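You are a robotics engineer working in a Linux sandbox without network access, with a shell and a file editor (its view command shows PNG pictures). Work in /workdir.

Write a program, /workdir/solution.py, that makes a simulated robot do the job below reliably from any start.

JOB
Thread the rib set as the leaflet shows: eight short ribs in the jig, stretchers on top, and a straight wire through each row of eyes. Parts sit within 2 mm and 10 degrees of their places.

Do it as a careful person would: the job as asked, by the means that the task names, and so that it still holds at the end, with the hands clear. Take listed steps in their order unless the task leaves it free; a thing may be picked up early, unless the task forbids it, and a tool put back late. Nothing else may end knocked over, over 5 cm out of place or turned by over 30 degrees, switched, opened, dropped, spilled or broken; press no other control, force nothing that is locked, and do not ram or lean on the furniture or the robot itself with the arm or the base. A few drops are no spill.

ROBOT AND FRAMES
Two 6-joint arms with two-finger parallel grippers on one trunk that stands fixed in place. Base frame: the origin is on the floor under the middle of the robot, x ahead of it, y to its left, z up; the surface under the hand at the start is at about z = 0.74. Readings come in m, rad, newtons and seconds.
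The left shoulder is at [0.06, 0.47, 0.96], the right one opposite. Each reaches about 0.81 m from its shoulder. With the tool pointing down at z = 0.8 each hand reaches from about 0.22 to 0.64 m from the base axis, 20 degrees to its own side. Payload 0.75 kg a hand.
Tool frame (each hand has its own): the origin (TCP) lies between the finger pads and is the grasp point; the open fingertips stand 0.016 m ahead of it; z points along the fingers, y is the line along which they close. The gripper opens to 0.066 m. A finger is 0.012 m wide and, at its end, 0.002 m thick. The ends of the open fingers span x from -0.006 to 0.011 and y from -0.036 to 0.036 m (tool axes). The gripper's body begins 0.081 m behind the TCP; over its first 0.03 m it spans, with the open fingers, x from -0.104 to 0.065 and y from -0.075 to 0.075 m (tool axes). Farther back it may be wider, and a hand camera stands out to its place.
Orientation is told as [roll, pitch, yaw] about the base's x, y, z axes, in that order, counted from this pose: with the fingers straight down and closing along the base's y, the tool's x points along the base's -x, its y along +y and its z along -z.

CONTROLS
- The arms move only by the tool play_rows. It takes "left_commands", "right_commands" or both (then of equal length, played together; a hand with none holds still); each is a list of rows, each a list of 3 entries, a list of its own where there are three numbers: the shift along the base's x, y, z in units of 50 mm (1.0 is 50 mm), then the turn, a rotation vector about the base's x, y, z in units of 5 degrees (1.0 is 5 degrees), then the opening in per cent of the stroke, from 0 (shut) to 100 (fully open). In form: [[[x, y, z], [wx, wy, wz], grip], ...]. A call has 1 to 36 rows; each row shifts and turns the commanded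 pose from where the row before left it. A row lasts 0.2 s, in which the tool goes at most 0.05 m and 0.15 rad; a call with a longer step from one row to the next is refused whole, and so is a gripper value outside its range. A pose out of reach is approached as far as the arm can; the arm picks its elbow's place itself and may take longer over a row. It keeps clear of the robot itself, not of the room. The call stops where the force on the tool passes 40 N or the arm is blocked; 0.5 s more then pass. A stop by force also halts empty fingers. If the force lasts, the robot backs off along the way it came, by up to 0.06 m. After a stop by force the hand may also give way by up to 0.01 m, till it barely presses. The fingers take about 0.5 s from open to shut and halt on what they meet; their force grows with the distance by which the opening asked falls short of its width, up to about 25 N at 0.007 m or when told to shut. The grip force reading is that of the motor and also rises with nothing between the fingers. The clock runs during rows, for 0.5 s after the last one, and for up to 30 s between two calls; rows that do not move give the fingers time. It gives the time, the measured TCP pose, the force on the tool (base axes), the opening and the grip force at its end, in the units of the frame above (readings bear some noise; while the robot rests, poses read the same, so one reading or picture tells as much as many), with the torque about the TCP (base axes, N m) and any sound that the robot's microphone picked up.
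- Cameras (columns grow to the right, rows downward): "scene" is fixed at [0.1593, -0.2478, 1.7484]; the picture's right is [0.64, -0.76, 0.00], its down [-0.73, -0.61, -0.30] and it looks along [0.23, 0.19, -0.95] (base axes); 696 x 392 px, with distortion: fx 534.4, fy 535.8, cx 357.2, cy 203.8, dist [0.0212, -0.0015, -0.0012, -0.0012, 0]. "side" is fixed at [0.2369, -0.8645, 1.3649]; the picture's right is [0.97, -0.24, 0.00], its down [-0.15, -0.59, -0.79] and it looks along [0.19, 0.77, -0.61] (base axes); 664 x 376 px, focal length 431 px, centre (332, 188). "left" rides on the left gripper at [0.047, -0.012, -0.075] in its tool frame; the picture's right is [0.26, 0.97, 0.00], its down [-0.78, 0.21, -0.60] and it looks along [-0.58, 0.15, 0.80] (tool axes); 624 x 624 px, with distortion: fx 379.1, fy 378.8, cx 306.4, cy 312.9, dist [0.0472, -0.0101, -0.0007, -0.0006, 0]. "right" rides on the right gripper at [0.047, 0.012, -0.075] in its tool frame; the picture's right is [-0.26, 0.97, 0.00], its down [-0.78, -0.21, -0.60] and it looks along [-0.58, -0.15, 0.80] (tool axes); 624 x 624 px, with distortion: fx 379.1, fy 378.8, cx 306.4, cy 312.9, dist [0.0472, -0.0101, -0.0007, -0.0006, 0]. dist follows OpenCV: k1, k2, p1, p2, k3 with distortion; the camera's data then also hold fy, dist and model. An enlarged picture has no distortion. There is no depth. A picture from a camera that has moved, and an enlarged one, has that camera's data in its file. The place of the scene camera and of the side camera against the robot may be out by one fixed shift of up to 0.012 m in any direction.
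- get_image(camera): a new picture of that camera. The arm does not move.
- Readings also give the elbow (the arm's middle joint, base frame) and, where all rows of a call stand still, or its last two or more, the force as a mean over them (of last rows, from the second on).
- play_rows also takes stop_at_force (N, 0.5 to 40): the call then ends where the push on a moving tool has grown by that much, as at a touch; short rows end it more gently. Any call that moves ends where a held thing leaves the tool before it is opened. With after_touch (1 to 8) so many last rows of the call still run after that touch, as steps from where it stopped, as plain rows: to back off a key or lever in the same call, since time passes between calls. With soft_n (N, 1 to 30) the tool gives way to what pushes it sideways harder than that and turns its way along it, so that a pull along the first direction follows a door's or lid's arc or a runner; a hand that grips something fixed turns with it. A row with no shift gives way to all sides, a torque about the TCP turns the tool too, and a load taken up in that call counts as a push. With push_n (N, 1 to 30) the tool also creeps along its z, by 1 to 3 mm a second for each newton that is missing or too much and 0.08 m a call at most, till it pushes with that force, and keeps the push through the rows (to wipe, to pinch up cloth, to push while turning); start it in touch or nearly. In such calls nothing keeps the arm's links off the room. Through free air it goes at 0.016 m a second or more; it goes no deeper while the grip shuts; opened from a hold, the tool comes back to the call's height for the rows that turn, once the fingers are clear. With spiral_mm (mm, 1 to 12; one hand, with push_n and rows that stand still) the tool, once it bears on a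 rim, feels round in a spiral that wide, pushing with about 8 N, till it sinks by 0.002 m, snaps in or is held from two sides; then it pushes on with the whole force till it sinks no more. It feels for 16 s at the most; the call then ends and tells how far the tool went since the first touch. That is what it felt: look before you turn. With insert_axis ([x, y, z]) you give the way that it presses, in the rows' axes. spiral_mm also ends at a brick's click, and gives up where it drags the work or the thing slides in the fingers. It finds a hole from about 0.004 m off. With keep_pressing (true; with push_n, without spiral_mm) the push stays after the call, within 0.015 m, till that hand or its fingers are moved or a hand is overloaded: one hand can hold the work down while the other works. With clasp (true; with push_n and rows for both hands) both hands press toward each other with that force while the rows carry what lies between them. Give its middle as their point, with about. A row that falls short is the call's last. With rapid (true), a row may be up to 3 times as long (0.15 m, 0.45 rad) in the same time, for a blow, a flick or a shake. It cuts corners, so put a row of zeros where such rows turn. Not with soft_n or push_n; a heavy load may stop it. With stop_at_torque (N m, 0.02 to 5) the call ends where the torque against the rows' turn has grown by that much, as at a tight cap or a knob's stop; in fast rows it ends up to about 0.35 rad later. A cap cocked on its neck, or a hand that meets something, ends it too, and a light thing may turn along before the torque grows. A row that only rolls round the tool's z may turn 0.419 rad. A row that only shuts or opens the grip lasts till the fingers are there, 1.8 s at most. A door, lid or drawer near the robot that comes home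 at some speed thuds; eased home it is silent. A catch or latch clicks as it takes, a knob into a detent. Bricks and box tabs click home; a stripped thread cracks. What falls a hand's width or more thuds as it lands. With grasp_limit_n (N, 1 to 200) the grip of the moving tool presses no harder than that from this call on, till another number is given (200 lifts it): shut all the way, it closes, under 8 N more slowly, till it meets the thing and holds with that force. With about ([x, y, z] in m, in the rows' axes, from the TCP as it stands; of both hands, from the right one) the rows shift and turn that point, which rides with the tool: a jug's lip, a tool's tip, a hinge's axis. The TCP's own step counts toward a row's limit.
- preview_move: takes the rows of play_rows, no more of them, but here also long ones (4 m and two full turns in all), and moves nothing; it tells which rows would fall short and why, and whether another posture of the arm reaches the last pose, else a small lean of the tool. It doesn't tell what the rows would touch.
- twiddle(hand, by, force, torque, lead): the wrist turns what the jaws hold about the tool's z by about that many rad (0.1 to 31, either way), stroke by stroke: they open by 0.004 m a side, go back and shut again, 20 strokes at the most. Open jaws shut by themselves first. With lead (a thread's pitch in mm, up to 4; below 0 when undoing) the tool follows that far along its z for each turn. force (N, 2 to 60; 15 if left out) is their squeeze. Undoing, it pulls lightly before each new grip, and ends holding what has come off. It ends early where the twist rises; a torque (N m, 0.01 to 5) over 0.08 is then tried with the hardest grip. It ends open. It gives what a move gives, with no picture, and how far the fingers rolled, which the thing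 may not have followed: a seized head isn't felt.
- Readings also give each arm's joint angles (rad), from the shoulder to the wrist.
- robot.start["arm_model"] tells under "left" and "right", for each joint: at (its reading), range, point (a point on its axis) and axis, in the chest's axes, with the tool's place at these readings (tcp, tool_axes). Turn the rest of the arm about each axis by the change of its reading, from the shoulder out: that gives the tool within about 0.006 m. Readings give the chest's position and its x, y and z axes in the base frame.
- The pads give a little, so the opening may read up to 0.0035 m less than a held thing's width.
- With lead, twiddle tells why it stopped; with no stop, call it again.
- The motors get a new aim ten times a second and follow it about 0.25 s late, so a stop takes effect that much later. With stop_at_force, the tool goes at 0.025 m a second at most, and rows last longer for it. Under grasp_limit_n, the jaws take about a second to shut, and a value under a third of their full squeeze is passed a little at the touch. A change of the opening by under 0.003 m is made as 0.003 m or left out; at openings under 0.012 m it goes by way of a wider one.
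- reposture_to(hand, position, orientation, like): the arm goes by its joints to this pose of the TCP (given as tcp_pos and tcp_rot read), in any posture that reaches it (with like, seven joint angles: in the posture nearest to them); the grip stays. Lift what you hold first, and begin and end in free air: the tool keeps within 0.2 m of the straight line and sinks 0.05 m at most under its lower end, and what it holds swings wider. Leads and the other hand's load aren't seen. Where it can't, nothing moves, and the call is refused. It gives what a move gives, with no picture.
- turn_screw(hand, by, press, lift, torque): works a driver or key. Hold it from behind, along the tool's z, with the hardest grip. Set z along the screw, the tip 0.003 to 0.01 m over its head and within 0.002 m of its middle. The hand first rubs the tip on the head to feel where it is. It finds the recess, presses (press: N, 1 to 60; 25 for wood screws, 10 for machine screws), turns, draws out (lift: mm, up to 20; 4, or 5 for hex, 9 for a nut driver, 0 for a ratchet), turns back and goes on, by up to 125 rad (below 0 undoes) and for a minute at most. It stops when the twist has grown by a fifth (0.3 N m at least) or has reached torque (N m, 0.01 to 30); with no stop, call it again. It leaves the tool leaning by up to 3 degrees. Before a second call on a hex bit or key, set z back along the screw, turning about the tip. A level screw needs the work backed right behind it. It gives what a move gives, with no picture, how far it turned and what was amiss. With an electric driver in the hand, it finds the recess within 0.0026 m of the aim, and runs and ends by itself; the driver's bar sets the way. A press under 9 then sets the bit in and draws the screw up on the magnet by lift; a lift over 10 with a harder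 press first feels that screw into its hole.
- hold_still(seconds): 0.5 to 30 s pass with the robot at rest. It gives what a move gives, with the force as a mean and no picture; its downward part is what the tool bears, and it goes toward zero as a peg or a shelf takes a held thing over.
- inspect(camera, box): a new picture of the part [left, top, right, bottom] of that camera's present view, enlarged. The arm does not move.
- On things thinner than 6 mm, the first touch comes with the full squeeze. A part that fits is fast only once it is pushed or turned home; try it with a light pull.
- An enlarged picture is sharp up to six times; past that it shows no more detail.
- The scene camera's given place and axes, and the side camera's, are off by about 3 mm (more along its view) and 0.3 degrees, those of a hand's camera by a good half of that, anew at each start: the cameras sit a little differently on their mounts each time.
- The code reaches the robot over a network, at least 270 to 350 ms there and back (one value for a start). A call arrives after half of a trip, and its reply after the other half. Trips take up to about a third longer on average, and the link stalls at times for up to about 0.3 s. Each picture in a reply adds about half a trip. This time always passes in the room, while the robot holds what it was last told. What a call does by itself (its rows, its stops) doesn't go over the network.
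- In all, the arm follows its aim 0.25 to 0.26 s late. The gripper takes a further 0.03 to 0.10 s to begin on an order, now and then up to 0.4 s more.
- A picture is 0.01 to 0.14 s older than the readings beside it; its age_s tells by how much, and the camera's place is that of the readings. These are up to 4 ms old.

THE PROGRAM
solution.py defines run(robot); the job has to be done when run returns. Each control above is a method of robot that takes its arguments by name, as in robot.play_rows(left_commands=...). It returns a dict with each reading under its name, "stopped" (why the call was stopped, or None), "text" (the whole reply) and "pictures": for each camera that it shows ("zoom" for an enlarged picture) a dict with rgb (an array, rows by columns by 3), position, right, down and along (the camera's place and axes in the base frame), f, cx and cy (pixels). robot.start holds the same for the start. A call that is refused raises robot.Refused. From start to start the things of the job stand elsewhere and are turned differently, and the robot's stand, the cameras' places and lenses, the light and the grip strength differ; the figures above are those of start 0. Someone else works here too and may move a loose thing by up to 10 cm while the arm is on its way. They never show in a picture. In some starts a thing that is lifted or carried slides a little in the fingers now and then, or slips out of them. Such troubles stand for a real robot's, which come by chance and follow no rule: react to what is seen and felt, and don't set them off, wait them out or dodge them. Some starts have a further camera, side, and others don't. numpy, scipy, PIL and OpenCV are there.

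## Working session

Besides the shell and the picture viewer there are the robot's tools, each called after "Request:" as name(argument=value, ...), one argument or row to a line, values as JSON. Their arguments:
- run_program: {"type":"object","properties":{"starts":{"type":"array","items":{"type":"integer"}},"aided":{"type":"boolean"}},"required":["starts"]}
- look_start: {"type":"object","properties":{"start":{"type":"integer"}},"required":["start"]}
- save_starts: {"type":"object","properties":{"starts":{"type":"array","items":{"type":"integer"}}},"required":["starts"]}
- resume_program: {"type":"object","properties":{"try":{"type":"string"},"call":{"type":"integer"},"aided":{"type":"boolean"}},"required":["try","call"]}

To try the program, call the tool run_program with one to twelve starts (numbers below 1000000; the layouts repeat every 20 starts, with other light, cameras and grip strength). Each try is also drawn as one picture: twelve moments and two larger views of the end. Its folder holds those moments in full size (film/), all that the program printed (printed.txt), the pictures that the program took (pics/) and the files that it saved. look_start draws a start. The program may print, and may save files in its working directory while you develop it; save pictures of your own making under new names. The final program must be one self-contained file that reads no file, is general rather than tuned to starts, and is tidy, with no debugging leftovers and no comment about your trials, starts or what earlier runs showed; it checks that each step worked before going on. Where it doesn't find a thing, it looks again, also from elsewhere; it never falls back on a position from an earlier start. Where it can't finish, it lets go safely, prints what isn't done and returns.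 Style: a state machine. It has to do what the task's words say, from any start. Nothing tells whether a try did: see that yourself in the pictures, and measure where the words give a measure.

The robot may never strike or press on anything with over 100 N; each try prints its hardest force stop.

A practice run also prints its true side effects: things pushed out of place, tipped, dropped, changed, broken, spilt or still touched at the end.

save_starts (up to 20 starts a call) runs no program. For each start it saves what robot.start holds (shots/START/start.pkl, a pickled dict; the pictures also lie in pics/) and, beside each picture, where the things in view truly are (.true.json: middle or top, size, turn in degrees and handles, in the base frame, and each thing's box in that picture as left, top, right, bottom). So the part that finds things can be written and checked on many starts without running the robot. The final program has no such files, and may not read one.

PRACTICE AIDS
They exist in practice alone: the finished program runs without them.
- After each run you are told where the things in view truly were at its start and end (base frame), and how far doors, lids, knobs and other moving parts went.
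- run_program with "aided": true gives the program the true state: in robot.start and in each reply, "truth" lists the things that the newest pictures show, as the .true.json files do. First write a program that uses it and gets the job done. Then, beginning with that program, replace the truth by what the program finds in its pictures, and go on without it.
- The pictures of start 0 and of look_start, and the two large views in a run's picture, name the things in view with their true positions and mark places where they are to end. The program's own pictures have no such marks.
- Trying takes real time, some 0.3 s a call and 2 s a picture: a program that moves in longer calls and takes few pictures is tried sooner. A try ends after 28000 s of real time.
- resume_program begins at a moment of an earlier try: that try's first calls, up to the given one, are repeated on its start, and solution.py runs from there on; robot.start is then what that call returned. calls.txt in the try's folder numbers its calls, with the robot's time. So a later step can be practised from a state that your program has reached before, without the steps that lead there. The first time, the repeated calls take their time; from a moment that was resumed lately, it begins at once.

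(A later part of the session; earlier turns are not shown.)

```bash
cd /workdir && ls && wc -l src/*.py && cat build.sh && cat src/p1_shapes.py
```

```text
__pycache__
an1.py
an2.py
an3.py
an4.py
an5.py
an6.py
ba0.py
ba1.py
build.sh
devlib.py
dv.py
e1.py
e2.py
err1.py
fing.py
fing2.py
fing3.py
fing4.py
fing5.py
fing6.py
hold1.py
hold2.py
hold3.py
jig2.py
kin0.py
kin1.py
models.py
mont.py
pics
plot.py
replay.py
runlib.py
runs
shapefit.py
shots
show.py
sim.py
solution.py
src
start0
t1.py
t10.py
t11.py
t12.py
t2.py
t3.py
t4.py
t5.py
t6.py
t7.py
t8.py
t9.py
tmp
vis0.py
vis1.py
vis2.py
wh1.py
    97 src/harness.py
  1464 src/main.py
   211 src/p1_shapes.py
   316 src/p2_vision.py
   367 src/p3_arm.py
   105 src/p4_parts.py
   171 src/p5_bench.py
   294 src/p6_job.py
  3025 total
#!/bin/bash
cd /workdir
cat src/p[0-9]_*.py > src/main.py
if [ "$1" = final ]; then cp src/main.py solution.py; else cat src/main.py src/harness.py $1 > solution.py; fi
python3 -m py_compile solution.py
"""Threads the rib set: eight ribs into the jig, then a wire through each row of eyes.

Lengths are in mm and poses are 4 x 4 matrices.  The hand cameras fit edge models of the jig, the holders and the
parts; from these fits the program learns how far each arm's readings lie from the truth, and from its own moves how
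far each arm trails its command.  The class Job at the end is the state machine.
"""
import contextlib
import functools
import itertools

import cv2
import numpy as np
from scipy.linalg import block_diag, cho_factor, cho_solve, eigh
from scipy.ndimage import gaussian_filter1d, maximum_filter1d
from scipy.optimize import linear_sum_assignment
from scipy.spatial import ConvexHull
from scipy.spatial.transform import Rotation


# ---------------------------------------------------------------------------------------------------------- poses

def pose(rot=None, at=(0, 0, 0)):
    out = np.eye(4)
    if rot is not None:
        out[:3, :3] = rot
    out[:3, 3] = at
    return out


def shift(x=0, y=0, z=0):
    return pose(None, (x, y, z))


def spin(axis, rad):
    """The rotation about the axis 0, 1 or 2."""
    out, a, b = np.eye(3), (axis + 1) % 3, (axis + 2) % 3
    out[a, a] = out[b, b] = np.cos(rad)
    out[b, a], out[a, b] = np.sin(rad), -np.sin(rad)
    return out


def turn(axis, degrees):
    return pose(spin("xyz".index(axis), np.radians(degrees)))


def inverse(t):
    return pose(t[:3, :3].T, -t[:3, :3].T @ t[:3, 3])


def apply(t, points):
    return np.asarray(points, float) @ t[:3, :3].T + t[:3, 3]


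def rotvec(rot):
    return Rotation.from_matrix(rot).as_rotvec()


def from_twist(x):
    return pose(Rotation.from_rotvec(x[3:]).as_matrix(), x[:3])


def to_twist(t):
    return np.r_[t[:3, 3], rotvec(t[:3, :3])]


def adjoint(t):
    """Carries a small twist from a pose's own frame to the frame that it is given in."""
    out = block_diag(t[:3, :3], t[:3, :3])
    out[:3, 3:] = np.cross(t[:3, 3], t[:3, :3].T).T
    return out


def spread(mm, rad):
    """The covariance of a twist with these standard deviations."""
    return np.diag(np.r_[np.ones(3) * mm, np.ones(3) * rad] ** 2)


def carry(t, cov):
    return adjoint(t) @ cov @ adjoint(t).T


def heading(t):
    return np.degrees(np.arctan2(t[1, 0], t[0, 0]))


def on_table(t):
    """The nearest pose that stands flat on the table."""
    return shift(t[0, 3], t[1, 3], TABLE) @ turn("z", heading(t))


# --------------------------------------------------------------------------------------------------------- shapes
# The jig and the holders have their origin on the table under their middle, and x along the parts that they hold.
# A rib has its origin on the rod's axis at the joint, x toward the top eye and z toward the stretcher.

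TABLE = 740.5
JIG_SLOTS = (3.5 - np.arange(8)) * 22.0         # from the left to the right
RACK_SLOTS = (3.5 - np.arange(8)) * 24.0
WIRE_SLOTS = (18.0, -18.0)
JIG_SEAT, RACK_SEAT, WIRE_SEAT = 21.45, 20.7, 17.9
COMBS = ((135.0, 26.46), (-115.0, 32.0))        # x and top of the comb for the top eyes and for the stretcher eyes
COMB_END, GROOVE_DEPTH = 96.0, 5.75
RIB_TIP, RIB_EYE, STRETCHER_EYE, STRETCHER_HEIGHT = -144.8, 135.0, -115.3, 5.45
WIRE_END, WIRE_RADIUS = 110.0, 0.6
PAD_MIDDLE, FINGER_END = 3.5, 16.7              # along the tool's x and z
FINGER_THICKNESS, FINGER_SLOPE = 1.74, 24.1     # at its end, and of its outer face in degrees

NOTHING, PLATE, COMB, FINGER, WOOD, ROD, MASK = range(7)     # stuffs; a mask covers edges but has none


class Shape:
    """A set of convex solids, each given by its corners and its stuff."""

    def __init__(self, solids):
        self.solids, edges = [], []
        for corners, stuff in solids:
            corners = np.asarray(corners, float)
            planes = ConvexHull(corners).equations
            planes = planes[np.unique(np.round(planes, 4) + 0.0, axis=0, return_index=True)[1]]
            touching = np.abs(corners @ planes[:, :3].T + planes[:, 3]) < 1e-4
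            for a, b in itertools.combinations(range(len(planes)), 2):
                both = corners[touching[:, a] & touching[:, b]]
                if len(both) > 1 and stuff != MASK:
                    along = both @ np.cross(planes[a, :3], planes[b, :3])
                    edges.append((both[along.argmin()], both[along.argmax()]))
            self.solids.append((corners, planes, stuff))
        self.edges = np.array(edges)


def block(x0, x1, y0, y1, z0, z1, lead=0, cut=(0, 0, 0, 0)):
    """The corners of a box whose four sides are cut back by `cut` over the top `lead` of its height."""
    layers = [(z0, (0, 0, 0, 0)), (z1, cut)] + [(z1 - lead, (0, 0, 0, 0))] * (lead > 0)
    return [(x, y, z) for z, (a, b, c, d) in layers for x in (x0 + a, x1 - b) for y in (y0 + c, y1 - d)]


def rod(x0, x1, z, radius):
    angles = (np.arange(8) + 0.5) * np.pi / 4
    return [(x, 1.03 * radius * np.cos(a), z + 1.03 * radius * np.sin(a)) for x in (x0, x1) for a in angles]


def eye(x, z):
    return [(x + 3.22 * np.cos(a), y, z + 3.22 * np.sin(a)) for y in (-1.17, 1.17) for a in np.arange(12) * np.pi / 6]


def teeth(slots, half_slot, half_length):
    """The stretches of a rail that its slots leave standing."""
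    slots = np.sort(slots)
    return list(zip(np.r_[-half_length, slots + half_slot], np.r_[slots - half_slot, half_length]))


def rib_mask(y, z, way=1):
    """Covers a rib in a slot, so that its holder is fitted alike with and without it."""
    parts = block(RIB_TIP, 138.3, -1.9, 1.9, -2, 3.3), block(-119, 6, -1.9, 1.9, 2, 8.8)
    return [(np.array(part) * (way, 1, 1) + (0, y, z), MASK) for part in parts]


def jig_shape():
    solids = [(block(-159.8, 159.8, -104.9, 104.9, 0, 5.4), PLATE),
              (block(-154, -145.25, -COMB_END, COMB_END, 5.4, 26.46, 4, (0, 3, 0, 0)), COMB)]
    for x, top in COMBS:
        solids.append((block(x - 11, x + 11, -COMB_END, COMB_END, 5.4, 17.5), COMB))
        for a, b in teeth(JIG_SLOTS, 1.79, COMB_END):
            solids += [(block(x - 11, x - 0.87, a, b, 17.5, top, 4, (0, 2.2, 2.47, 2.47)), COMB),
                       (block(x + 0.87, x + 11, a, b, 17.5, top, 4, (2.2, 0, 2.47, 2.47)), COMB),
                       (block(x - 0.87, x + 0.87, a, b, 17.5, top - GROOVE_DEPTH), COMB)]
        solids += [(block(x - 11, x - 5, y - 1.79, y + 1.79, 17.5, 19.9), COMB) for y in JIG_SLOTS]
    solids += [(block(138.47, 146, y - 1.79, y + 1.79, 17.5, 26.46, 4, (3, 0, 0, 0)), COMB) for y in JIG_SLOTS]
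    return Shape(solids + [part for y in JIG_SLOTS for part in rib_mask(y, JIG_SEAT)])


def rack_shape():
    solids = [(block(-150, 150, -102.5, 102.5, 0, 7.8), WOOD)]
    for x in (-90, 90):
        solids.append((block(x - 5, x + 5, -94, 94, 7.8, 19.2), WOOD))
        solids += [(block(x - 5, x + 5, a, b, 19.2, 28.1, 1.2, (0, 0, 0.85, 0.85)), WOOD)
                   for a, b in teeth(RACK_SLOTS, 1.8, 94)]
    return Shape(solids + [part for y in RACK_SLOTS for way in (1, -1) for part in rib_mask(y, RACK_SEAT, way)])


def wire_rack_shape():
    solids = [(block(-115, 115, -37.5, 37.5, 0, 7.6), WOOD)]
    for x in (-70, 70):
        solids.append((block(x - 4, x + 4, -28, 28, 7.6, 17.2), WOOD))
        solids += [(block(x - 4, x + 4, a, b, 17.2, 19.7, 1.3, (0, 0, 1.1, 1.1)), WOOD)
                   for a, b in teeth(WIRE_SLOTS, 1, 28)]
    return Shape(solids + [(block(-WIRE_END, WIRE_END, y - 1, y + 1, 17.2, 18.8), MASK) for y in WIRE_SLOTS])


def finger_solids(width, stuff, margin=0.0):
    outline = [(x, y, FINGER_END + margin) for x in (-1.42 - margin, 8.52 + margin)
               for y in (-margin, FINGER_THICKNESS + margin)]
    outline += [(x, y, -28.3) for x in (-17.4 - margin, 17.25 + margin) for y in (4.6 - margin, 21.9 + margin)]
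    return [([(x, side * (width / 2 + y), z) for x, y, z in outline], stuff) for side in (-1, 1)]


def knuckle_solids(width):
    outline = ((17, -26), (23.5, -38), (26.5, -48), (26.5, -70), (-28, -70), (-17, -26))
    return [([(x, side * (width / 2 + y), z) for x, z in outline for y in ((16 - z) * 0.085, 34)], MASK)
            for side in (-1, 1)]


@functools.lru_cache(None)
def hand_mask(width):
    return Shape(finger_solids(width, MASK, 0.7) + knuckle_solids(width))


RIB = Shape([(rod(-141, 132.1, 0, 1.5), ROD), (rod(-112.4, -5.85, STRETCHER_HEIGHT, 1.27), ROD),
             (eye(RIB_EYE, 0), MASK), (eye(STRETCHER_EYE, STRETCHER_HEIGHT), MASK),
             (rod(RIB_TIP, -141, 0, 1.45), MASK), (block(-5.85, 5.63, -1.64, 1.64, -1.85, 7.63), MASK)])
RIB_MASK = Shape(rib_mask(0, 0))
WIRE_MASK = Shape([(block(-WIRE_END, WIRE_END, -1, 1, -0.7, 0.9), MASK)])
COMB_MASK = Shape([(block(x - 11, x + 11, -COMB_END, COMB_END, 5.4, top), MASK) for x, top in COMBS])
```

```bash
cd /workdir && cat src/p2_vision.py
```

```text
# --------------------------------------------------------------------------------------------------------- vision

class View:
    """A picture with its camera.  `hidden` lists the shapes, with their poses to the camera, that cover parts of it."""

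    def __init__(self, picture, place=None, hidden=()):
        self.rgb = np.asarray(picture["rgb"])
        self.height, self.width = self.rgb.shape[:2]
        self.f = np.array([picture["f"], picture.get("fy") or picture["f"]], float)
        self.centre = np.array([picture["cx"], picture["cy"]], float)
        self.dist = np.zeros(5) if picture.get("dist") is None else np.array(picture["dist"], float)
        self.place = self.stated_place(picture) if place is None else place
        self.hidden = list(hidden)
        self.tone = np.log(cv2.GaussianBlur(self.rgb.astype(np.float32), (0, 0), 0.7) + 60)
        self.arm = self.joints = None

    @staticmethod
    def stated_place(picture):
        axes = np.array([picture["right"], picture["down"], picture["along"]], float).T
        return pose(Rotation.from_matrix(axes).as_matrix(), np.array(picture["position"]) * 1000)

    def project(self, points):
        x, y = np.moveaxis(points[..., :2] / np.maximum(points[..., 2:], 1e-3), -1, 0)
        r = np.minimum(x * x + y * y, 2.5)
        k1, k2, p1, p2, k3 = self.dist
        x, y, gain = np.clip(x, -5, 5), np.clip(y, -5, 5), 1 + r * (k1 + r * (k2 + r * k3))
        bent = [x * gain + 2 * p1 * x * y + p2 * (r + 2 * x * x), y * gain + p1 * (r + 2 * y * y) + 2 * p2 * x * y]
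        return np.stack(bent, -1) * self.f + self.centre

    def inside(self, pixels, margin=3):
        return ((pixels > margin) & (pixels < (self.width - 1 - margin, self.height - 1 - margin))).all(-1)

    def shows(self, points, others=()):
        """Which of the points, given to the camera, are in the picture and not covered."""
        points = np.reshape(points, (-1, 3))
        depth = cast(self.hidden + list(others), points / np.maximum(points[:, 2:], 1e-3))[0]
        return (points[:, 2] > 15) & self.inside(self.project(points)) & (depth > points[:, 2] - 0.3)

    def motion(self, points, normals):
        """How far each point moves along its normal in the picture for a twist in the camera's frame."""
        pull = np.c_[normals, -(normals * points[:, :2]).sum(1) / points[:, 2]] * (self.f[0] / points[:, 2:])
        return np.c_[pull, np.cross(points, pull)]

    def across(self, pixels, normals, reach):
        """The tones along each normal, from -reach to reach pixels."""
        offsets, along = np.arange(-reach, reach + 1), normals[:, ::-1] * (1, -1)
        return sum(sample(self.tone, (pixels + k * along)[:, None] + offsets[:, None] * normals[:, None])
                   for k in (-2, 0, 2)) / 3


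def sample(image, pixels):
    pixels = pixels.astype(np.float32)
    return cv2.remap(image, pixels[..., 0], pixels[..., 1], cv2.INTER_LINEAR, borderMode=cv2.BORDER_REPLICATE)


def cast(scene, rays):
    """The depth, normal and stuff of the first solid that each ray (x, y, 1) meets."""
    depth, normal, stuff = np.full(len(rays), np.inf), np.zeros((len(rays), 3)), np.zeros(len(rays), int)
    for shape, place in scene:
        origin, local = inverse(place)[:3, 3], rays @ place[:3, :3]
        for corners, planes, what in shape.solids:
            seen = apply(place, corners)
            near = np.arange(len(rays) if seen[:, 2].max() > 1 else 0)
            if seen[:, 2].min() > 1:
                flat = seen[:, :2] / seen[:, 2:]
                (x0, y0), (x1, y1) = flat.min(0), flat.max(0)
                near = np.flatnonzero((rays[:, 0] >= x0) & (rays[:, 0] <= x1) & (rays[:, 1] >= y0) & (rays[:, 1] <= y1))
            if len(near):
                slope = local[near] @ planes[:, :3].T
                slope[slope == 0] = 1e-12
                meet = -(planes[:, :3] @ origin + planes[:, 3]) / slope
                entries = np.where(slope < 0, meet, -np.inf)
                entry = entries.max(1)
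                hit = (entry < np.where(slope > 0, meet, np.inf).min(1)) & (entry > 0) & (entry < depth[near])
                near = near[hit]
                depth[near], normal[near], stuff[near] = entry[hit], planes[entries[hit].argmax(1), :3], what
    return depth, normal, stuff


def edge_tables():
    """For each pair of stuffs: the change of tone across their edge where it is known, and whether to use the edge."""
    change, usable = np.zeros((7, 7, 3)), np.ones((7, 7), bool)
    lighter, warmer = np.ones(3) / 3 ** 0.5, np.array([2, -1, -1]) / 6 ** 0.5
    for dark in (ROD, FINGER):
        change[dark], change[:, dark] = lighter, -lighter
    change[NOTHING, WOOD], change[WOOD, NOTHING] = warmer, -warmer
    usable[MASK] = usable[:, MASK] = usable[FINGER, FINGER] = usable[ROD, ROD] = False
    return change, usable


TONE_CHANGE, USABLE = edge_tables()


class Edges:
    """Points on those edges of a shape that a view should show."""

    def __init__(self, view, shape, place, others, gap=7):
        self.view = view
        a, b = apply(place, shape.edges[:, 0]), apply(place, shape.edges[:, 1])
        low, high = np.zeros(len(a)), np.ones(len(a))
        (left, top), (right, bottom) = -view.centre / view.f, ((view.width, view.height) - view.centre) / view.f
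        for plane in ((0, 0, 1, -15), (1, 0, -left, 0), (-1, 0, right, 0), (0, 1, -top, 0), (0, -1, bottom, 0)):
            da, db = a @ plane[:3] + plane[3], b @ plane[:3] + plane[3]
            cross = da / np.where(da == db, 1e-9, da - db)
            low, high = np.where(da < 0, np.maximum(low, cross), low), np.where(db < 0, np.minimum(high, cross), high)
            high[(da < 0) & (db < 0)] = -1
        a, b = (a + (b - a) * low[:, None])[high > low], (a + (b - a) * high[:, None])[high > low]
        span = (b[:, :2] / b[:, 2:] - a[:, :2] / a[:, 2:]) * view.f[0]
        length = np.linalg.norm(span, axis=1)
        count = np.where(length > 4, np.maximum(1, length // gap), 0).astype(int)
        i = np.repeat(np.arange(len(a)), count)
        part = (np.arange(len(i)) - np.repeat(np.cumsum(count) - count, count) + 0.5) / count[i]
        part = part * a[i, 2] / (part * a[i, 2] + (1 - part) * b[i, 2])
        points, normals = a[i] + (b - a)[i] * part[:, None], span[i, ::-1] * (-1, 1) / length[i, None]
        aside = np.c_[normals, np.zeros(len(i))] / view.f[0]
        rays = np.concatenate([points / points[:, 2:] + aside * step for step in (-1.5, -0.02, 0.02, 1.5)])
        depth, face, stuff = cast([(shape, place), *others, *view.hidden], rays)
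        depth, face, stuff = depth.reshape(4, -1), face.reshape(4, -1, 3), stuff.reshape(4, -1)
        alike, flat = stuff[:-1] == stuff[1:], np.abs(face[:-1] - face[1:]).sum(2) < 0.3
        keep = (np.abs(depth[1:3].min(0) - points[:, 2]) < 0.5) & alike[0] & alike[2]
        keep &= ~alike[1] | (flat[0] & ~flat[1] & flat[2])
        keep &= USABLE[stuff[1], stuff[2]] & view.inside(view.project(points))
        self.points, self.normals = apply(inverse(place), points[keep]), normals[keep]
        self.pixels, self.stuff = view.project(points[keep]), stuff[1:3, keep]

    def __len__(self):
        return len(self.points)

    def strength(self, reach):
        """How much of an edge of the right kind there is at each offset from -reach - 1 to reach + 1."""
        tones = self.view.across(self.pixels, self.normals, reach + 2)
        step, wanted = tones[:, 2:] - tones[:, :-2], TONE_CHANGE[self.stuff[0], self.stuff[1]]
        signed = np.einsum("ijk,ik->ij", step, wanted)
        return np.where(wanted.any(1)[:, None], signed, np.linalg.norm(step, axis=2)) / 1.73


class Ridges:
    """Points on the axis of a wire where a view should show it, as a thin bright line."""

    def __init__(self, view, shape, place, others, stations=np.arange(3 - WIRE_END, WIRE_END - 2)):
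        points = np.outer(stations, (1, 0, 0))
        self.shown = view.shows(apply(place, points), others)
        self.view, self.points = view, points[self.shown]
        seen = apply(place, self.points)
        self.pixels = view.project(seen)
        along = view.project(seen + place[:3, 0]) - self.pixels
        self.normals = along[:, ::-1] * (-1, 1) / np.linalg.norm(along, axis=1, keepdims=True)
        self.flank = np.minimum(np.rint(WIRE_RADIUS * view.f[0] / seen[:, 2] + 1.5), 12).astype(int)

    def __len__(self):
        return len(self.points)

    def strength(self, reach):
        """How much brighter than both its flanks each offset from -reach - 1 to reach + 1 is."""
        light = self.view.across(self.pixels, self.normals, reach + 13).mean(2)
        rows, at = np.arange(len(light))[:, None], np.arange(12, 2 * reach + 15)
        flanks = [light[rows, at + way * self.flank[:, None]] for way in (-1, 1)]
        return light[:, at] - np.maximum(*flanks)


def wire_end(view, place, way, others):
    """How far a wire's end at this side reaches past where `place` has it, or None if the view doesn't show that."""
    past = np.arange(-30, 30, 0.25)
    line = Ridges(view, None, place, others, way * (WIRE_END + past))
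    if len(line) < 40:
        return None
    past, bright = past[line.shown], line.strength(1).max(1)
    last = np.cumsum(np.minimum(bright, 0.14) - 0.07).argmax()
    clear = 10 < last < len(past) - 10 and past[last + 10] - past[last - 10] < 5.5
    return past[last] + 0.5 if clear else None


def fitting(view, place, x, z, length, others):
    """How far along a rib's dark rod a shiny fitting lies from where `place` has it, or None if it doesn't show."""
    past = np.arange(30, -30, -0.2)
    points = apply(place, np.outer(past, (1, 0, 0))[:, None] + [(x, y, z + 0.5) for y in (-0.5, 0, 0.5)])
    light = sample(view.tone, view.project(points)).mean(2)
    shown = view.shows(points, others).reshape(-1, 3).all(1)
    busy = past[2:-2][(np.abs(light[4:] - light[:-4]).min(1) > 0.09) & shown[4:] & shown[:-4]]
    for first in busy:
        stretch = busy[(busy <= first) & (busy > first - 1.35 * length)]
        if len(stretch) > 9 and first - stretch[-1] > length - 5:
            return (first + stretch[-1]) / 2
    return None


def summits(strength):
    middle = strength[:, 1:-1]
    return np.where((middle > strength[:, :-2]) & (middle >= strength[:, 2:]), middle, 0)


def candidates(strength, reach):
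    """The offsets of the four strongest peaks on each line, and how much each can be trusted."""
    peaks, rows = summits(strength), np.arange(len(strength))[:, None]
    order = np.argsort(-peaks, 1)[:, :4]
    a, b, c = (strength[rows, order + k] for k in range(3))
    fine = np.clip(0.5 * (a - c) / np.minimum(a - 2 * b + c, -1e-6), -0.5, 0.5)
    return order - reach + fine, np.clip((peaks[rows, order] - 0.012) / 0.04, 0, 1)


def search(strength, motion, reach, rng):
    """The unit-normal step that lays the points on the strongest peaks, by a cross-entropy search."""
    chosen = rng.permutation(len(motion))[:400]
    score = np.sqrt(np.clip((summits(strength[chosen]) - 0.012) / 0.12, 0, 1)).astype(np.float32)
    motion, offsets = motion[chosen].astype(np.float32), np.arange(2 * reach + 1)
    pool = rng.normal(size=(2500, 6)) * 1.3
    for blur in np.geomspace(max(reach / 6, 1.5), 1.2, 7):
        soft = (score[:, None] * np.exp(-0.5 * ((offsets[:, None] - offsets) / blur) ** 2).astype(np.float32)).max(2)
        soft -= 0.7 * soft.mean(1, keepdims=True)
        soft[:, [0, -1]] = 0
        at = np.clip(np.rint(pool.astype(np.float32) @ motion.T).astype(int) + reach, 0, 2 * reach)
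        value = soft.ravel()[at + np.arange(len(soft)) * len(offsets)].mean(1) - 0.002 * (pool ** 2).sum(1)
        best = pool[np.argsort(-value)[:40]]
        step = np.linalg.cholesky(np.linalg.inv(motion.T @ motion / len(motion) / (0.45 * blur) ** 2 + 4 * np.eye(6)))
        pool = np.r_[best, np.repeat(best, 20, 0) + rng.normal(size=(800, 6)) @ step.T]
    return best[0]


class Fit:
    """Fits a shape to one or more views, from a guess of its pose with a covariance in the shape's own frame.

    `sights` pairs each view with the pose of the guess's frame to its camera.  `share` is the part of the expected
    edges that was found, and `weakest` that part among the edges that fix the worst-supported direction.
    """

    TRUST = 1.5     # in one edge point, per square pixel

    def __init__(self, shape, sights, guess, cov, others=(), kind=Edges, seed=0):
        self.shape, self.sights, self.others, self.kind = shape, sights, others, kind
        self.pose, self.info, self.count, self.share, self.weakest = guess, np.zeros((6, 6)), 0, 0.0, 0.0
        rng, prior = np.random.default_rng(seed), np.linalg.inv(cov)
        for scale in (1, 0.3):
            marks, root = self.marks(), np.linalg.cholesky(cov) * scale
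            if not marks:
                return
            motion = self.motion(marks) @ root
            reach = int(min(70, 3.2 * np.percentile(np.linalg.norm(motion, axis=1), 85)))
            if reach > 3:
                strength = np.concatenate([part.strength(reach + 2) for part, _ in marks])
                self.pose = self.pose @ from_twist(root @ search(strength, motion, reach + 2, rng))
        for reach in (5, 3):
            marks = self.marks()
            if not marks:
                return
            offsets, trust = candidates(np.concatenate([part.strength(reach) for part, _ in marks]), reach)
            for width in np.maximum(np.array([0.6, 0.45, 0.33, 0.25, 0.2]) * reach, 1):
                miss = offsets - self.moved(marks)[:, None]
                weight = trust / (1 + (miss / width) ** 2) ** 2
                miss, weight = miss[np.arange(len(miss)), weight.argmax(1)], weight.max(1)
                motion = self.motion(marks)
                self.info = self.TRUST * motion.T @ (motion * weight[:, None])
                pull = self.TRUST * motion.T @ (weight * miss) - prior @ to_twist(inverse(guess) @ self.pose)
                self.pose = self.pose @ from_twist(np.linalg.solve(self.info + prior, pull))
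        self.count, self.share, self.weights, self.found = len(weight), weight.mean(), weight, marks
        self.weakest = eigh(self.info + prior, self.TRUST * motion.T @ motion + prior, eigvals_only=True)[0]
        self.cov = np.linalg.inv(self.info + prior)

    def marks(self):
        marks = [(self.kind(view, self.shape, frame @ self.pose, [(s, frame @ t) for s, t in self.others]), frame)
                 for view, frame in self.sights]
        return [(part, frame) for part, frame in marks if len(part) > 3]

    def motion(self, marks):
        return np.concatenate([part.view.motion(apply(frame @ self.pose, part.points), part.normals)
                               @ adjoint(frame @ self.pose) for part, frame in marks])

    def moved(self, marks):
        return np.concatenate([((part.view.project(apply(frame @ self.pose, part.points)) - part.pixels)
                                * part.normals).sum(1) for part, frame in marks])


class ColourMap:
    """The table from above, as several views show it: how much each cell looks like table, wood or bare metal."""

    CELL, CORNER, SIZE = 4.0, np.array([130.0, -680.0]), (160, 330)
    TINTS = {"table": (0.0, 0.0), "wood": (0.62, -0.2), "metal": (0.33, 0.24)}      # red and blue, against the table

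    def __init__(self, views):
        cells = self.CORNER + self.CELL * np.stack(np.indices(self.SIZE), -1)
        ground = np.dstack([cells, np.full(self.SIZE, TABLE + 7)])
        self.votes = {name: np.zeros(self.SIZE, np.float32) for name in self.TINTS}
        total = np.full(self.SIZE, 0.3, np.float32)
        for view in views:
            points = apply(inverse(view.place), ground)
            colour = np.log(sample(cv2.blur(view.rgb, (3, 3)), view.project(points)) + 4.0)
            tint, light = colour[..., [0, 2]] - colour[..., [1]], colour[..., 1]
            seen = view.shows(points).reshape(self.SIZE)
            green = seen & (tint[..., 0] < -0.18) & (tint[..., 1] < -0.08) & (light > 3.8)
            if green.sum() < 200:
                continue
            tint, light = tint - np.median(tint[green], 0), light - np.median(light[green])
            away = np.stack([np.linalg.norm(tint - centre, axis=-1) for centre in self.TINTS.values()])
            seen &= (away.min(0) < 0.25) & (light > np.where(away.argmin(0) == 2, -0.1, -0.6))
            for k, name in enumerate(self.TINTS):
                self.votes[name] += seen & (away.argmin(0) == k)
            total += seen
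        for name in self.TINTS:
            self.votes[name] /= total

    def find(self, tint, half_length, half_width):
        """The best place for a board of this tint and size with table around it, and its score up to 1."""
        radius = int((np.hypot(half_length, half_width) + 30) / self.CELL)
        grid = self.CELL * (np.stack(np.indices((2 * radius + 1,) * 2), -1) - radius)
        inner = 2 * self.votes[tint] - sum(self.votes.values())
        outer = self.votes["table"] - self.votes[tint]
        best = (-1, None)
        for angle in np.arange(-90, 90, 2.5):
            beyond = (np.abs(grid @ turn("z", angle)[:2, :2]) - (half_length, half_width)).max(-1)
            score = sum(0.5 * cv2.filter2D(votes, -1, (part / part.sum()).astype(np.float32), borderType=0)
                        for votes, part in ((inner, beyond < -2), (outer, (beyond > 2) & (beyond < 26))))
            if score.max() > best[0]:
                x, y = self.CORNER + self.CELL * np.array(np.unravel_index(score.argmax(), self.SIZE))
                best = (float(score.max()), shift(x, y, TABLE) @ turn("z", angle))
        return best
```

```bash
cd /workdir && cat src/p3_arm.py
```

```text
# ----------------------------------------------------------------------------------------------------------- arms

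DOWN = pose(np.diag([-1.0, 1, -1]))         # the tool at roll, pitch and yaw zero
UPPER_ARM, FOREARM, HAND = np.array([59.55, 0, 300]), 300.0, 199.75
JOINT_LOW, JOINT_HIGH = np.array([-2.9, -1.7, 0.5, -2.9, 0.2, -2.95]), np.array([2.9, 1.19, 2.9, 2.9, 2.1, 2.95])
STROKE = 66.0
FINGERTIPS = [(0, y, FINGER_END) for y in (-36, 36)]
GRIPPER_BODY = [(x, y, -81) for x in (-104, 65) for y in (-75, 75)]
ATTITUDES = [turn("z", yaw) @ turn("x", roll) @ turn("y", lean) @ DOWN
             for yaw in range(0, 360, 30) for roll in (-20, 0, 20) for lean in (0, 15, 30, 45)]
PLATFORM_EDGE, PLATFORM_TOP = 186.0, 833.0  # the robot's own, between the shoulders


def line(start, goal):
    step = rotvec(start[:3, :3].T @ goal[:3, :3])
    return [pose(start[:3, :3] @ Rotation.from_rotvec(step * s).as_matrix(), (1 - s) * start[:3, 3] + s * goal[:3, 3])
            for s in np.linspace(0, 1, 9)]


class Trouble(Exception):
    """A step did not go as planned."""


class Servo:
    """A Kalman filter for how far the joints rest from their aims: sag, a local bias, friction and an unknown start."""

    SAG, BIAS, START, FRICTION, LOADED = slice(0, 5), slice(5, 11), slice(11, 17), slice(17, 23), 23
    BIAS_SPREAD = np.array([0.8, 1.6, 1.2, 0.9, 1.3, 0.8]) / 1000
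    NOISE = np.array([0.7, 1.2, 1.6, 1.3, 1.8, 1.6]) / 1000

    def __init__(self):
        self.state = np.r_[15, 7, 12, 5, 7, np.zeros(12), 4.5, 13, 7, 2.2, 2.3, 4.7, 9] / 1000
        self.cov = np.diag(np.r_[[0.005] * 5, self.BIAS_SPREAD, np.zeros(6), 0.3 * self.state[17:]] ** 2)

    def terms(self, joints, ways, tool, jacobian):
        """The joints' distance from their aims per unit of the state, after they have moved in these ways."""
        terms = np.zeros((6, len(self.state)))
        reach = np.array([np.cos(joints[0]), np.sin(joints[0]), 0]) @ tool[:3, 2]
        terms[1, 0] = np.sin(joints[1] + 0.196)
        terms[1, 1] = terms[2, 2] = np.sin(joints[1] + joints[2])
        terms[2, 3], terms[3:5, 4] = reach, -jacobian[2, 3:5] / HAND
        terms[:, self.BIAS], terms[:, self.FRICTION] = np.eye(6), -np.diag(ways)
        terms[1, self.LOADED] = -ways[1] * (terms[1, :2] @ (0.88, 0.41) - 1)
        terms[:, self.START] = np.linalg.solve(jacobian, block_diag(np.eye(3), tool[:3, :3]))
        return terms

    def restart(self, tool, jacobian, doubt):
        slack = block_diag(np.eye(3), tool[:3, :3].T) @ jacobian * self.state[self.FRICTION] * doubt
        self.state[self.START], self.cov[self.START], self.cov[:, self.START] = 0, 0, 0
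        self.cov[self.START, self.START] = slack @ slack.T + spread(1.5 * doubt, 0.003 * doubt)

    def travel(self, distance):
        kept = np.exp(-distance / 0.4)
        self.state[self.BIAS] *= kept
        self.cov[self.BIAS] *= kept
        self.cov[:, self.BIAS] *= kept
        self.cov[self.BIAS, self.BIAS] += np.diag(self.BIAS_SPREAD ** 2 * (1 - kept ** 2))

    def learn(self, terms, lag, moved):
        for row, value, noise in zip(terms[moved], lag[moved], self.NOISE[moved]):
            miss, gain = value - row @ self.state, self.cov @ row
            variance = max(row @ gain + noise ** 2, miss ** 2 / 9)
            self.state += gain * miss / variance
            self.cov -= np.outer(gain, gain) / variance


class Arm:
    """One arm with its camera.  Its poses are those of its own readings."""

    def __init__(self, robot, name):
        self.robot, self.name, self.side = robot, name, 1 if name == "left" else -1
        self.shoulder = np.array([60.0, 470 * self.side, 960])
        axes = [[0.256 * self.side, -0.776, -0.577], [0.967, 0.206 * self.side, 0.152 * self.side], [0, -0.597, 0.802]]
        self.mount = pose(Rotation.from_matrix(axes).as_matrix(), (47.2, -12.5 * self.side, -74.9))
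        self.servo, self.load, self.mate, self.squeeze, self.calibrated = Servo(), None, None, Rib.squeeze, False
        self.read(robot.start)
        self.opening = self.width
        self.rebase(1)

    def read(self, reply):
        rot = Rotation.from_euler("xyz", reply[self.name + "_tcp_rot"]).as_matrix()
        self.tool = pose(rot, 1000 * np.array(reply[self.name + "_tcp_pos"])) @ DOWN
        self.joints = self.solve(self.tool)
        self.width = 1000 * reply[self.name + "_gripper_width"]

    def chain(self, q):
        """The tool's pose and its Jacobian at these joint angles."""
        rot, at, axes, points = np.eye(3), self.shoulder, [], []
        for axis, angle, link in zip((2, 1, 1, 2, 1, 2), q, (0, UPPER_ARM, (0, 0, FOREARM), 0, 0, (0, 0, HAND))):
            axes.append(rot[:, axis])
            points.append(at)
            rot = rot @ spin(axis, angle)
            at = at + rot @ (np.zeros(3) + link)
        return pose(rot, at), np.r_[np.cross(axes, at - np.array(points)).T, np.array(axes).T]

    def solve(self, tool):
        """The joint angles for a pose, with the elbow up; out of reach, the elbow's angle falls below its limit."""
        wrist = tool[:3, 3] - HAND * tool[:3, 2] - self.shoulder
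        upper, crank = np.linalg.norm(UPPER_ARM), np.arctan2(UPPER_ARM[0], UPPER_ARM[2])
        cosine = (wrist @ wrist - upper ** 2 - FOREARM ** 2) / (2 * upper * FOREARM)
        bend = np.arccos(np.clip(cosine, -1, 1)) - max(cosine - 1, 0)
        waist = np.arctan2(wrist[1], wrist[0])
        lift = np.arctan2(np.hypot(*wrist[:2]), wrist[2]) - crank
        lift -= np.arctan2(FOREARM * np.sin(bend), upper + FOREARM * np.cos(bend))
        rest = (spin(2, waist) @ spin(1, lift + bend + crank)).T @ tool[:3, :3]
        return np.array([waist, lift, bend + crank, np.arctan2(rest[1, 2], rest[0, 2]),
                         np.arccos(np.clip(rest[2, 2], -1, 1)), np.arctan2(rest[2, 1], -rest[2, 0])])

    def room(self, *tools):
        """How far the joints stay from their limits at these poses, in rad."""
        return min(np.minimum(q - JOINT_LOW, (JOINT_HIGH - q) * (1, 3, 1, 1, 1, 1)).min() for q in map(self.solve, tools))

    def terms(self, joints, ways):
        return self.servo.terms(joints, ways, *self.chain(joints))

    def aim_for(self, joints, ways):
        return self.chain(joints - self.terms(joints, ways) @ self.servo.state)[0]

    def rebase(self, doubt):
        """Starts afresh from the reading, where the commanded pose is not known."""
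        self.ways = np.zeros(6)
        self.servo.restart(*self.chain(self.joints), doubt)
        self.aim = self.aim_for(self.joints, self.ways)

    def headroom(self, tool):
        """How far the hand and its load pass above the things on the table and above the robot's platform."""
        points = apply(tool, FINGERTIPS + GRIPPER_BODY + (list(self.load.ends()) if self.load else []))
        return (points[:, 2] - np.where(points[:, 0] < PLATFORM_EDGE + 30, PLATFORM_TOP + 25, TABLE + 55)).min()

    def arc(self, goal):
        """Poses along a line in joint space, raised where too low; by way of an upright hand if that leaves more room."""
        start, end, arcs = self.joints, self.solve(goal), []
        upright = [np.array([q[0], 0.15, 1.6, 0, 1.39, np.clip(q[3] + q[5], -2.8, 2.8)]) for q in (start, end)]
        for stops in ([start, end], [start, *upright, end]):
            tools = [self.chain(q)[0] for a, b in zip(stops, stops[1:]) for q in np.linspace(a, b, 25)]
            lifts = np.maximum([-self.headroom(tool) for tool in tools], 0)
            lifts = gaussian_filter1d(maximum_filter1d(lifts, 7), 1.5, mode="nearest")
            arcs.append([shift(z=lift) @ tool for lift, tool in zip(lifts, tools)])
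            if self.room(*arcs[-1]) > -0.05:
                break
        return max(arcs, key=lambda arc: self.room(*arc))

    def timed(self, tools, pace):
        """Joint angles, row by row, along these poses, with a gentle start and end."""
        path = np.array([self.solve(tool) for tool in tools])
        if np.abs(np.diff(path, axis=0)).max() > 1 or path[:, 2].min() < 0.35:
            raise Trouble(f"the {self.name} arm has no way to its goal")
        steps = [to_twist(inverse(a) @ b).reshape(2, 3) for a, b in zip(tools, tools[1:])]
        along = np.r_[0, np.cumsum((np.linalg.norm(steps, axis=2) / (pace, 0.11)).max(1) + 1e-6)]
        ramp = min(3.0, np.sqrt(along[-1]) + 1)
        speed = np.minimum(1, (np.arange(int(np.ceil(along[-1] + ramp))) + 0.5) / ramp)
        parts = np.r_[0, np.cumsum(speed * speed[::-1])]
        return np.array([np.interp(parts * along[-1] / parts[-1], along, angles) for angles in path.T]).T

    def rows_along(self, tools, pace):
        """Command rows along the poses, each aim led ahead of its joint by what sag and friction will take."""
        rows, path = [], self.timed(tools, pace)
        steps = np.diff(path, axis=0)
        trend = steps * (np.abs(steps).sum() / np.maximum(np.abs(steps).sum(1, keepdims=True), 1e-9))
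        for joints, self.ways in zip(path[1:], np.sign(trend) * (np.abs(trend) > Servo.NOISE)):
            aim = self.aim_for(joints, self.ways)
            move, twist = aim[:3, 3] - self.aim[:3, 3], rotvec(aim[:3, :3] @ self.aim[:3, :3].T)
            count = int(max(np.linalg.norm(move) / 49, np.linalg.norm(twist) / 0.148)) + 1
            rows += [[(move / count / 50).tolist(), (np.degrees(twist) / count / 5).tolist(), self.percent()]] * count
            self.aim = aim
        return rows

    def percent(self):
        return float(np.clip(100 * self.opening / STROKE, 0, 100))

    def play(self, rows):
        for first in range(0, len(rows), 36):
            reply = self.robot.play_rows(grasp_limit_n=self.squeeze, **{self.name + "_commands": rows[first:first + 36]})
            self.read(reply)
            self.mate.read(reply)
            if self.load and self.width < self.load.least_width:
                self.load, fault = None, "its load has slipped out"
            else:
                fault = reply["stopped"] or ("out of reach" in reply["text"] and "out of reach")
            if fault:
                self.rebase(2)
                raise Trouble(f"the {self.name} arm has stopped: {fault}")

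    def drive(self, rows, free):
        """Plays the rows.  Only a move in free air teaches the servo model."""
        before = self.joints
        self.play(rows)
        self.servo.travel(np.linalg.norm(self.joints - before))
        if free:
            self.servo.learn(self.terms(self.joints, self.ways), self.joints - self.solve(self.aim), self.ways != 0)

    def move(self, *goals, pace=36.0, free=True):
        """Goes straight through the goals at `pace` mm a row."""
        legs = [line(start, goal) for start, goal in zip((self.tool, *goals), goals)]
        self.drive([row for leg in legs for row in self.rows_along(leg, pace)], free)

    def travel(self, goal, opening=None):
        """Rises clear of the table's things, sets the opening, crosses to above the goal and comes down on it."""
        arc = self.arc(goal)
        self.timed(arc, 36)
        rows = self.rows_along(line(self.tool, arc[0]), 30) if arc[0][2, 3] > self.tool[2, 3] + 2 else []
        self.opening = self.opening if opening is None else opening
        if arc[-1][2, 3] > goal[2, 3] + 5:
            rows += self.rows_along(arc, 36) + self.rows_along(line(arc[-1], goal), 24)
        else:
            rows += self.rows_along(arc[:-1] + [goal], 36)
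        self.drive(rows, True)

    def miss(self, goal):
        error = to_twist(inverse(goal) @ self.tool)
        return np.linalg.norm(error[:3]), np.linalg.norm(error[3:])

    def settle(self, goal, mm=1.3, rad=0.007):
        for _ in range(4):
            if np.all(np.less(self.miss(goal), (mm, rad))):
                break
            self.move(goal, pace=8)

    def grip(self, opening):
        self.opening = opening
        self.play([[[0, 0, 0], [0, 0, 0], self.percent()]])

    def let_go(self):
        self.load = None
        self.grip(14)
        self.move(shift(z=15) @ self.tool, pace=10)

    def view(self, picture=None):
        picture = picture or self.robot.get_image(camera=self.name)["pictures"][self.name]
        camera = inverse(self.mount)
        view = View(picture, self.tool @ self.mount, [(hand_mask(round(self.width * 2) / 2), camera)])
        view.arm, view.joints = self, self.joints
        return view

    def sees(self, tool, points):
        """Which of the points lie well within the camera's view, and between or above the open fingers."""
        points = apply(inverse(tool @ self.mount), points)
        rays = points @ self.mount[:3, :3].T
        aside = self.mount[1, 3] + rays[:, 1] / np.maximum(rays[:, 2], 1e-3) * (FINGER_END - self.mount[2, 3])
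        free = (np.abs(aside) < (0 if self.load else 29)) | (rays[:, 0] > -0.3 * rays[:, 2])
        return free & (np.abs(points[:, :2]).max(1) < 0.74 * points[:, 2])

    def calibrate(self, view):
        """Finds where the camera really sits, from the open fingers in its picture."""
        view.hidden, camera = [], inverse(self.mount)
        fit = Fit(Shape(finger_solids(self.width, FINGER) + knuckle_solids(self.width)), [(view, camera)], np.eye(4),
                  carry(self.mount, spread((1.2, 1.2, 2.5), 0.003)))
        self.calibrated = fit.share > 0.7
        if self.calibrated:
            self.mount = inverse(camera @ fit.pose)
        return self.calibrated


# ------------------------------------------------------------------------------------------------------- the atlas

class Thing:
    """The jig or a holder.  `rest` is its rough pose, and `stay` counts the places at which it has been found."""

    def __init__(self, name, shape, tint, half_size, cover=None):
        self.name, self.shape, self.tint, self.half_size = name, shape, tint, half_size
        self.bare = Shape([(corners, stuff) for corners, _, stuff in shape.solids if stuff != MASK])
        self.cover = cover or self.bare
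        self.rest, self.stay, self.wander = None, 0, 0.0

    def place_by(self, colours):
        """Takes a new rough pose from a colour map, and tells whether that shows one."""
        score, rest = colours.find(self.tint, *self.half_size)
        if score > 0.45:
            self.rest, self.stay, self.wander = rest, self.stay + 1, 100.0
        return score > 0.45

    def disturb(self, mm):
        """Allows for its having slid about this far."""
        self.wander += mm ** 2


class Sighting:
    """A thing as an arm sees it in one posture, and how the arm's unknown errors would shift it."""

    FIXED = np.r_[[0.015] * 3, [0.025] * 3, [1.0] * 3, [0.005] * 3, [1.5] * 3, [0.004] * 3]
    SMOOTH = np.r_[0.001, 0.002, 0.002, 0.003, 0.003, 0.003, [0.3] * 3, [0.001] * 3]
    SCALE = np.array([0.7, 0.4, 0.4, 0.7, 0.6, 1.2])
    SLIDE, SEAT, TABLE_HEIGHT = spread((1, 1, 0), (0, 0, 0.004)), spread(0.3, 0.001), spread((0, 0, 3), 0)

    def __init__(self, thing, arm, joints):
        tool, jacobian = arm.chain(joints)
        back = inverse(thing.rest)
        moving = np.c_[adjoint(back @ shift(*tool[:3, 3])) @ jacobian, adjoint(back @ tool)]
        self.fixed = np.c_[moving, adjoint(back @ shift(*arm.shoulder))] * self.FIXED
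        self.smooth, self.posture = moving * self.SMOOTH, joints / self.SCALE
        self.arm, self.thing, self.stay, self.wander = arm, thing, thing.stay, thing.wander

    def shared(self, other):
        cov = self.TABLE_HEIGHT.copy()
        if other.arm is self.arm:
            alike = np.exp(-0.5 * np.sum((self.posture - other.posture) ** 2))
            cov += self.fixed @ other.fixed.T + alike * self.smooth @ other.smooth.T
        if other.thing is self.thing and other.stay == self.stay:
            cov += self.SEAT + self.SLIDE * min(self.wander, other.wander)
        return cov


class Atlas:
    """A Gaussian process over all sightings: it tells where a thing stands by an arm's readings, in any posture."""

    SURE = 6.0          # the doubt up to which a hand may go close

    def __init__(self):
        self.sightings, self.cov, self.values = [], np.zeros((0, 0)), np.zeros(0)

    def links(self, sighting):
        return np.hstack([np.zeros((6, 0))] + [sighting.shared(other) for other in self.sightings])

    def expect(self, thing, arm, joints):
        """The thing's pose by this arm's readings, and its covariance in the thing's own frame."""
        sighting = Sighting(thing, arm, joints)
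        links, cov = self.links(sighting), sighting.shared(sighting)
        gain = cho_solve(self.factor, links.T).T if self.sightings else links
        return thing.rest @ from_twist(gain @ self.values), cov - gain @ links.T

    def add(self, thing, arm, joints, place, cov):
        sighting = Sighting(thing, arm, joints)
        links = self.links(sighting)
        self.cov = np.block([[self.cov, links.T], [links, sighting.shared(sighting) + cov]])
        self.values = np.r_[self.values, to_twist(inverse(thing.rest) @ place)]
        self.factor = cho_factor(self.cov)
        self.sightings.append(sighting)

    def goal(self, thing, arm, relative):
        """The reading at which the arm's tool truly has this pose in the thing's frame."""
        joints = arm.solve(thing.rest @ relative)
        for _ in range(2):
            goal = self.expect(thing, arm, joints)[0] @ relative
            joints = arm.solve(goal)
        return goal

    def hand(self, thing, arm):
        """The tool's true pose in the thing's frame."""
        return inverse(self.expect(thing, arm, arm.joints)[0]) @ arm.tool

    def doubt(self, thing, arm, joints):
        """About how many mm the thing may stand from where this arm expects it."""
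        return np.sqrt(np.trace(self.expect(thing, arm, joints)[1][:3, :3]))

    def sight(self, thing, view):
        """Fits the thing in a hand's view and learns from that.  Gives the thing's pose to the camera, or None."""
        place, cov = self.expect(thing, view.arm, view.joints)
        frame, near_hand = inverse(view.place) @ place, inverse(place) @ view.arm.chain(view.joints)[0]
        unsure, fits = self.doubt(thing, view.arm, view.joints) > self.SURE, []
        for slide in (0, 4, 8, 12) if unsure else (0, 4):
            doubt = 1.5 * cov + carry(near_hand, spread(0.4, 0.002)) + Sighting.SLIDE * slide ** 2
            fits.append(Fit(thing.shape, [(view, frame)], np.eye(4), doubt, seed=slide))
            if fits[-1].share > 0.65 + 0.1 * unsure and fits[-1].weakest > 0.45:
                break
        fit = max(fits, key=lambda fit: fit.share)
        moved = np.linalg.norm((fit.pose @ near_hand - near_hand)[:3, 3])
        least = (80, 0.62, 0.35) if unsure else (40, 0.55, 0.3 if moved > 4 else 0)
        if np.any(np.less((fit.count, fit.share, fit.weakest), least)):
            return None
        noise = np.linalg.inv(fit.info + np.linalg.inv(spread(50, 0.2))) + carry(near_hand, spread(0.12, 0.0008))
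        step = to_twist(fit.pose)
        if step @ np.linalg.solve(cov + noise, step) > 30:
            thing.disturb(np.hypot(moved, step[5] / 0.004))
        self.add(thing, view.arm, view.joints, place @ fit.pose, noise)
        return frame @ fit.pose
```

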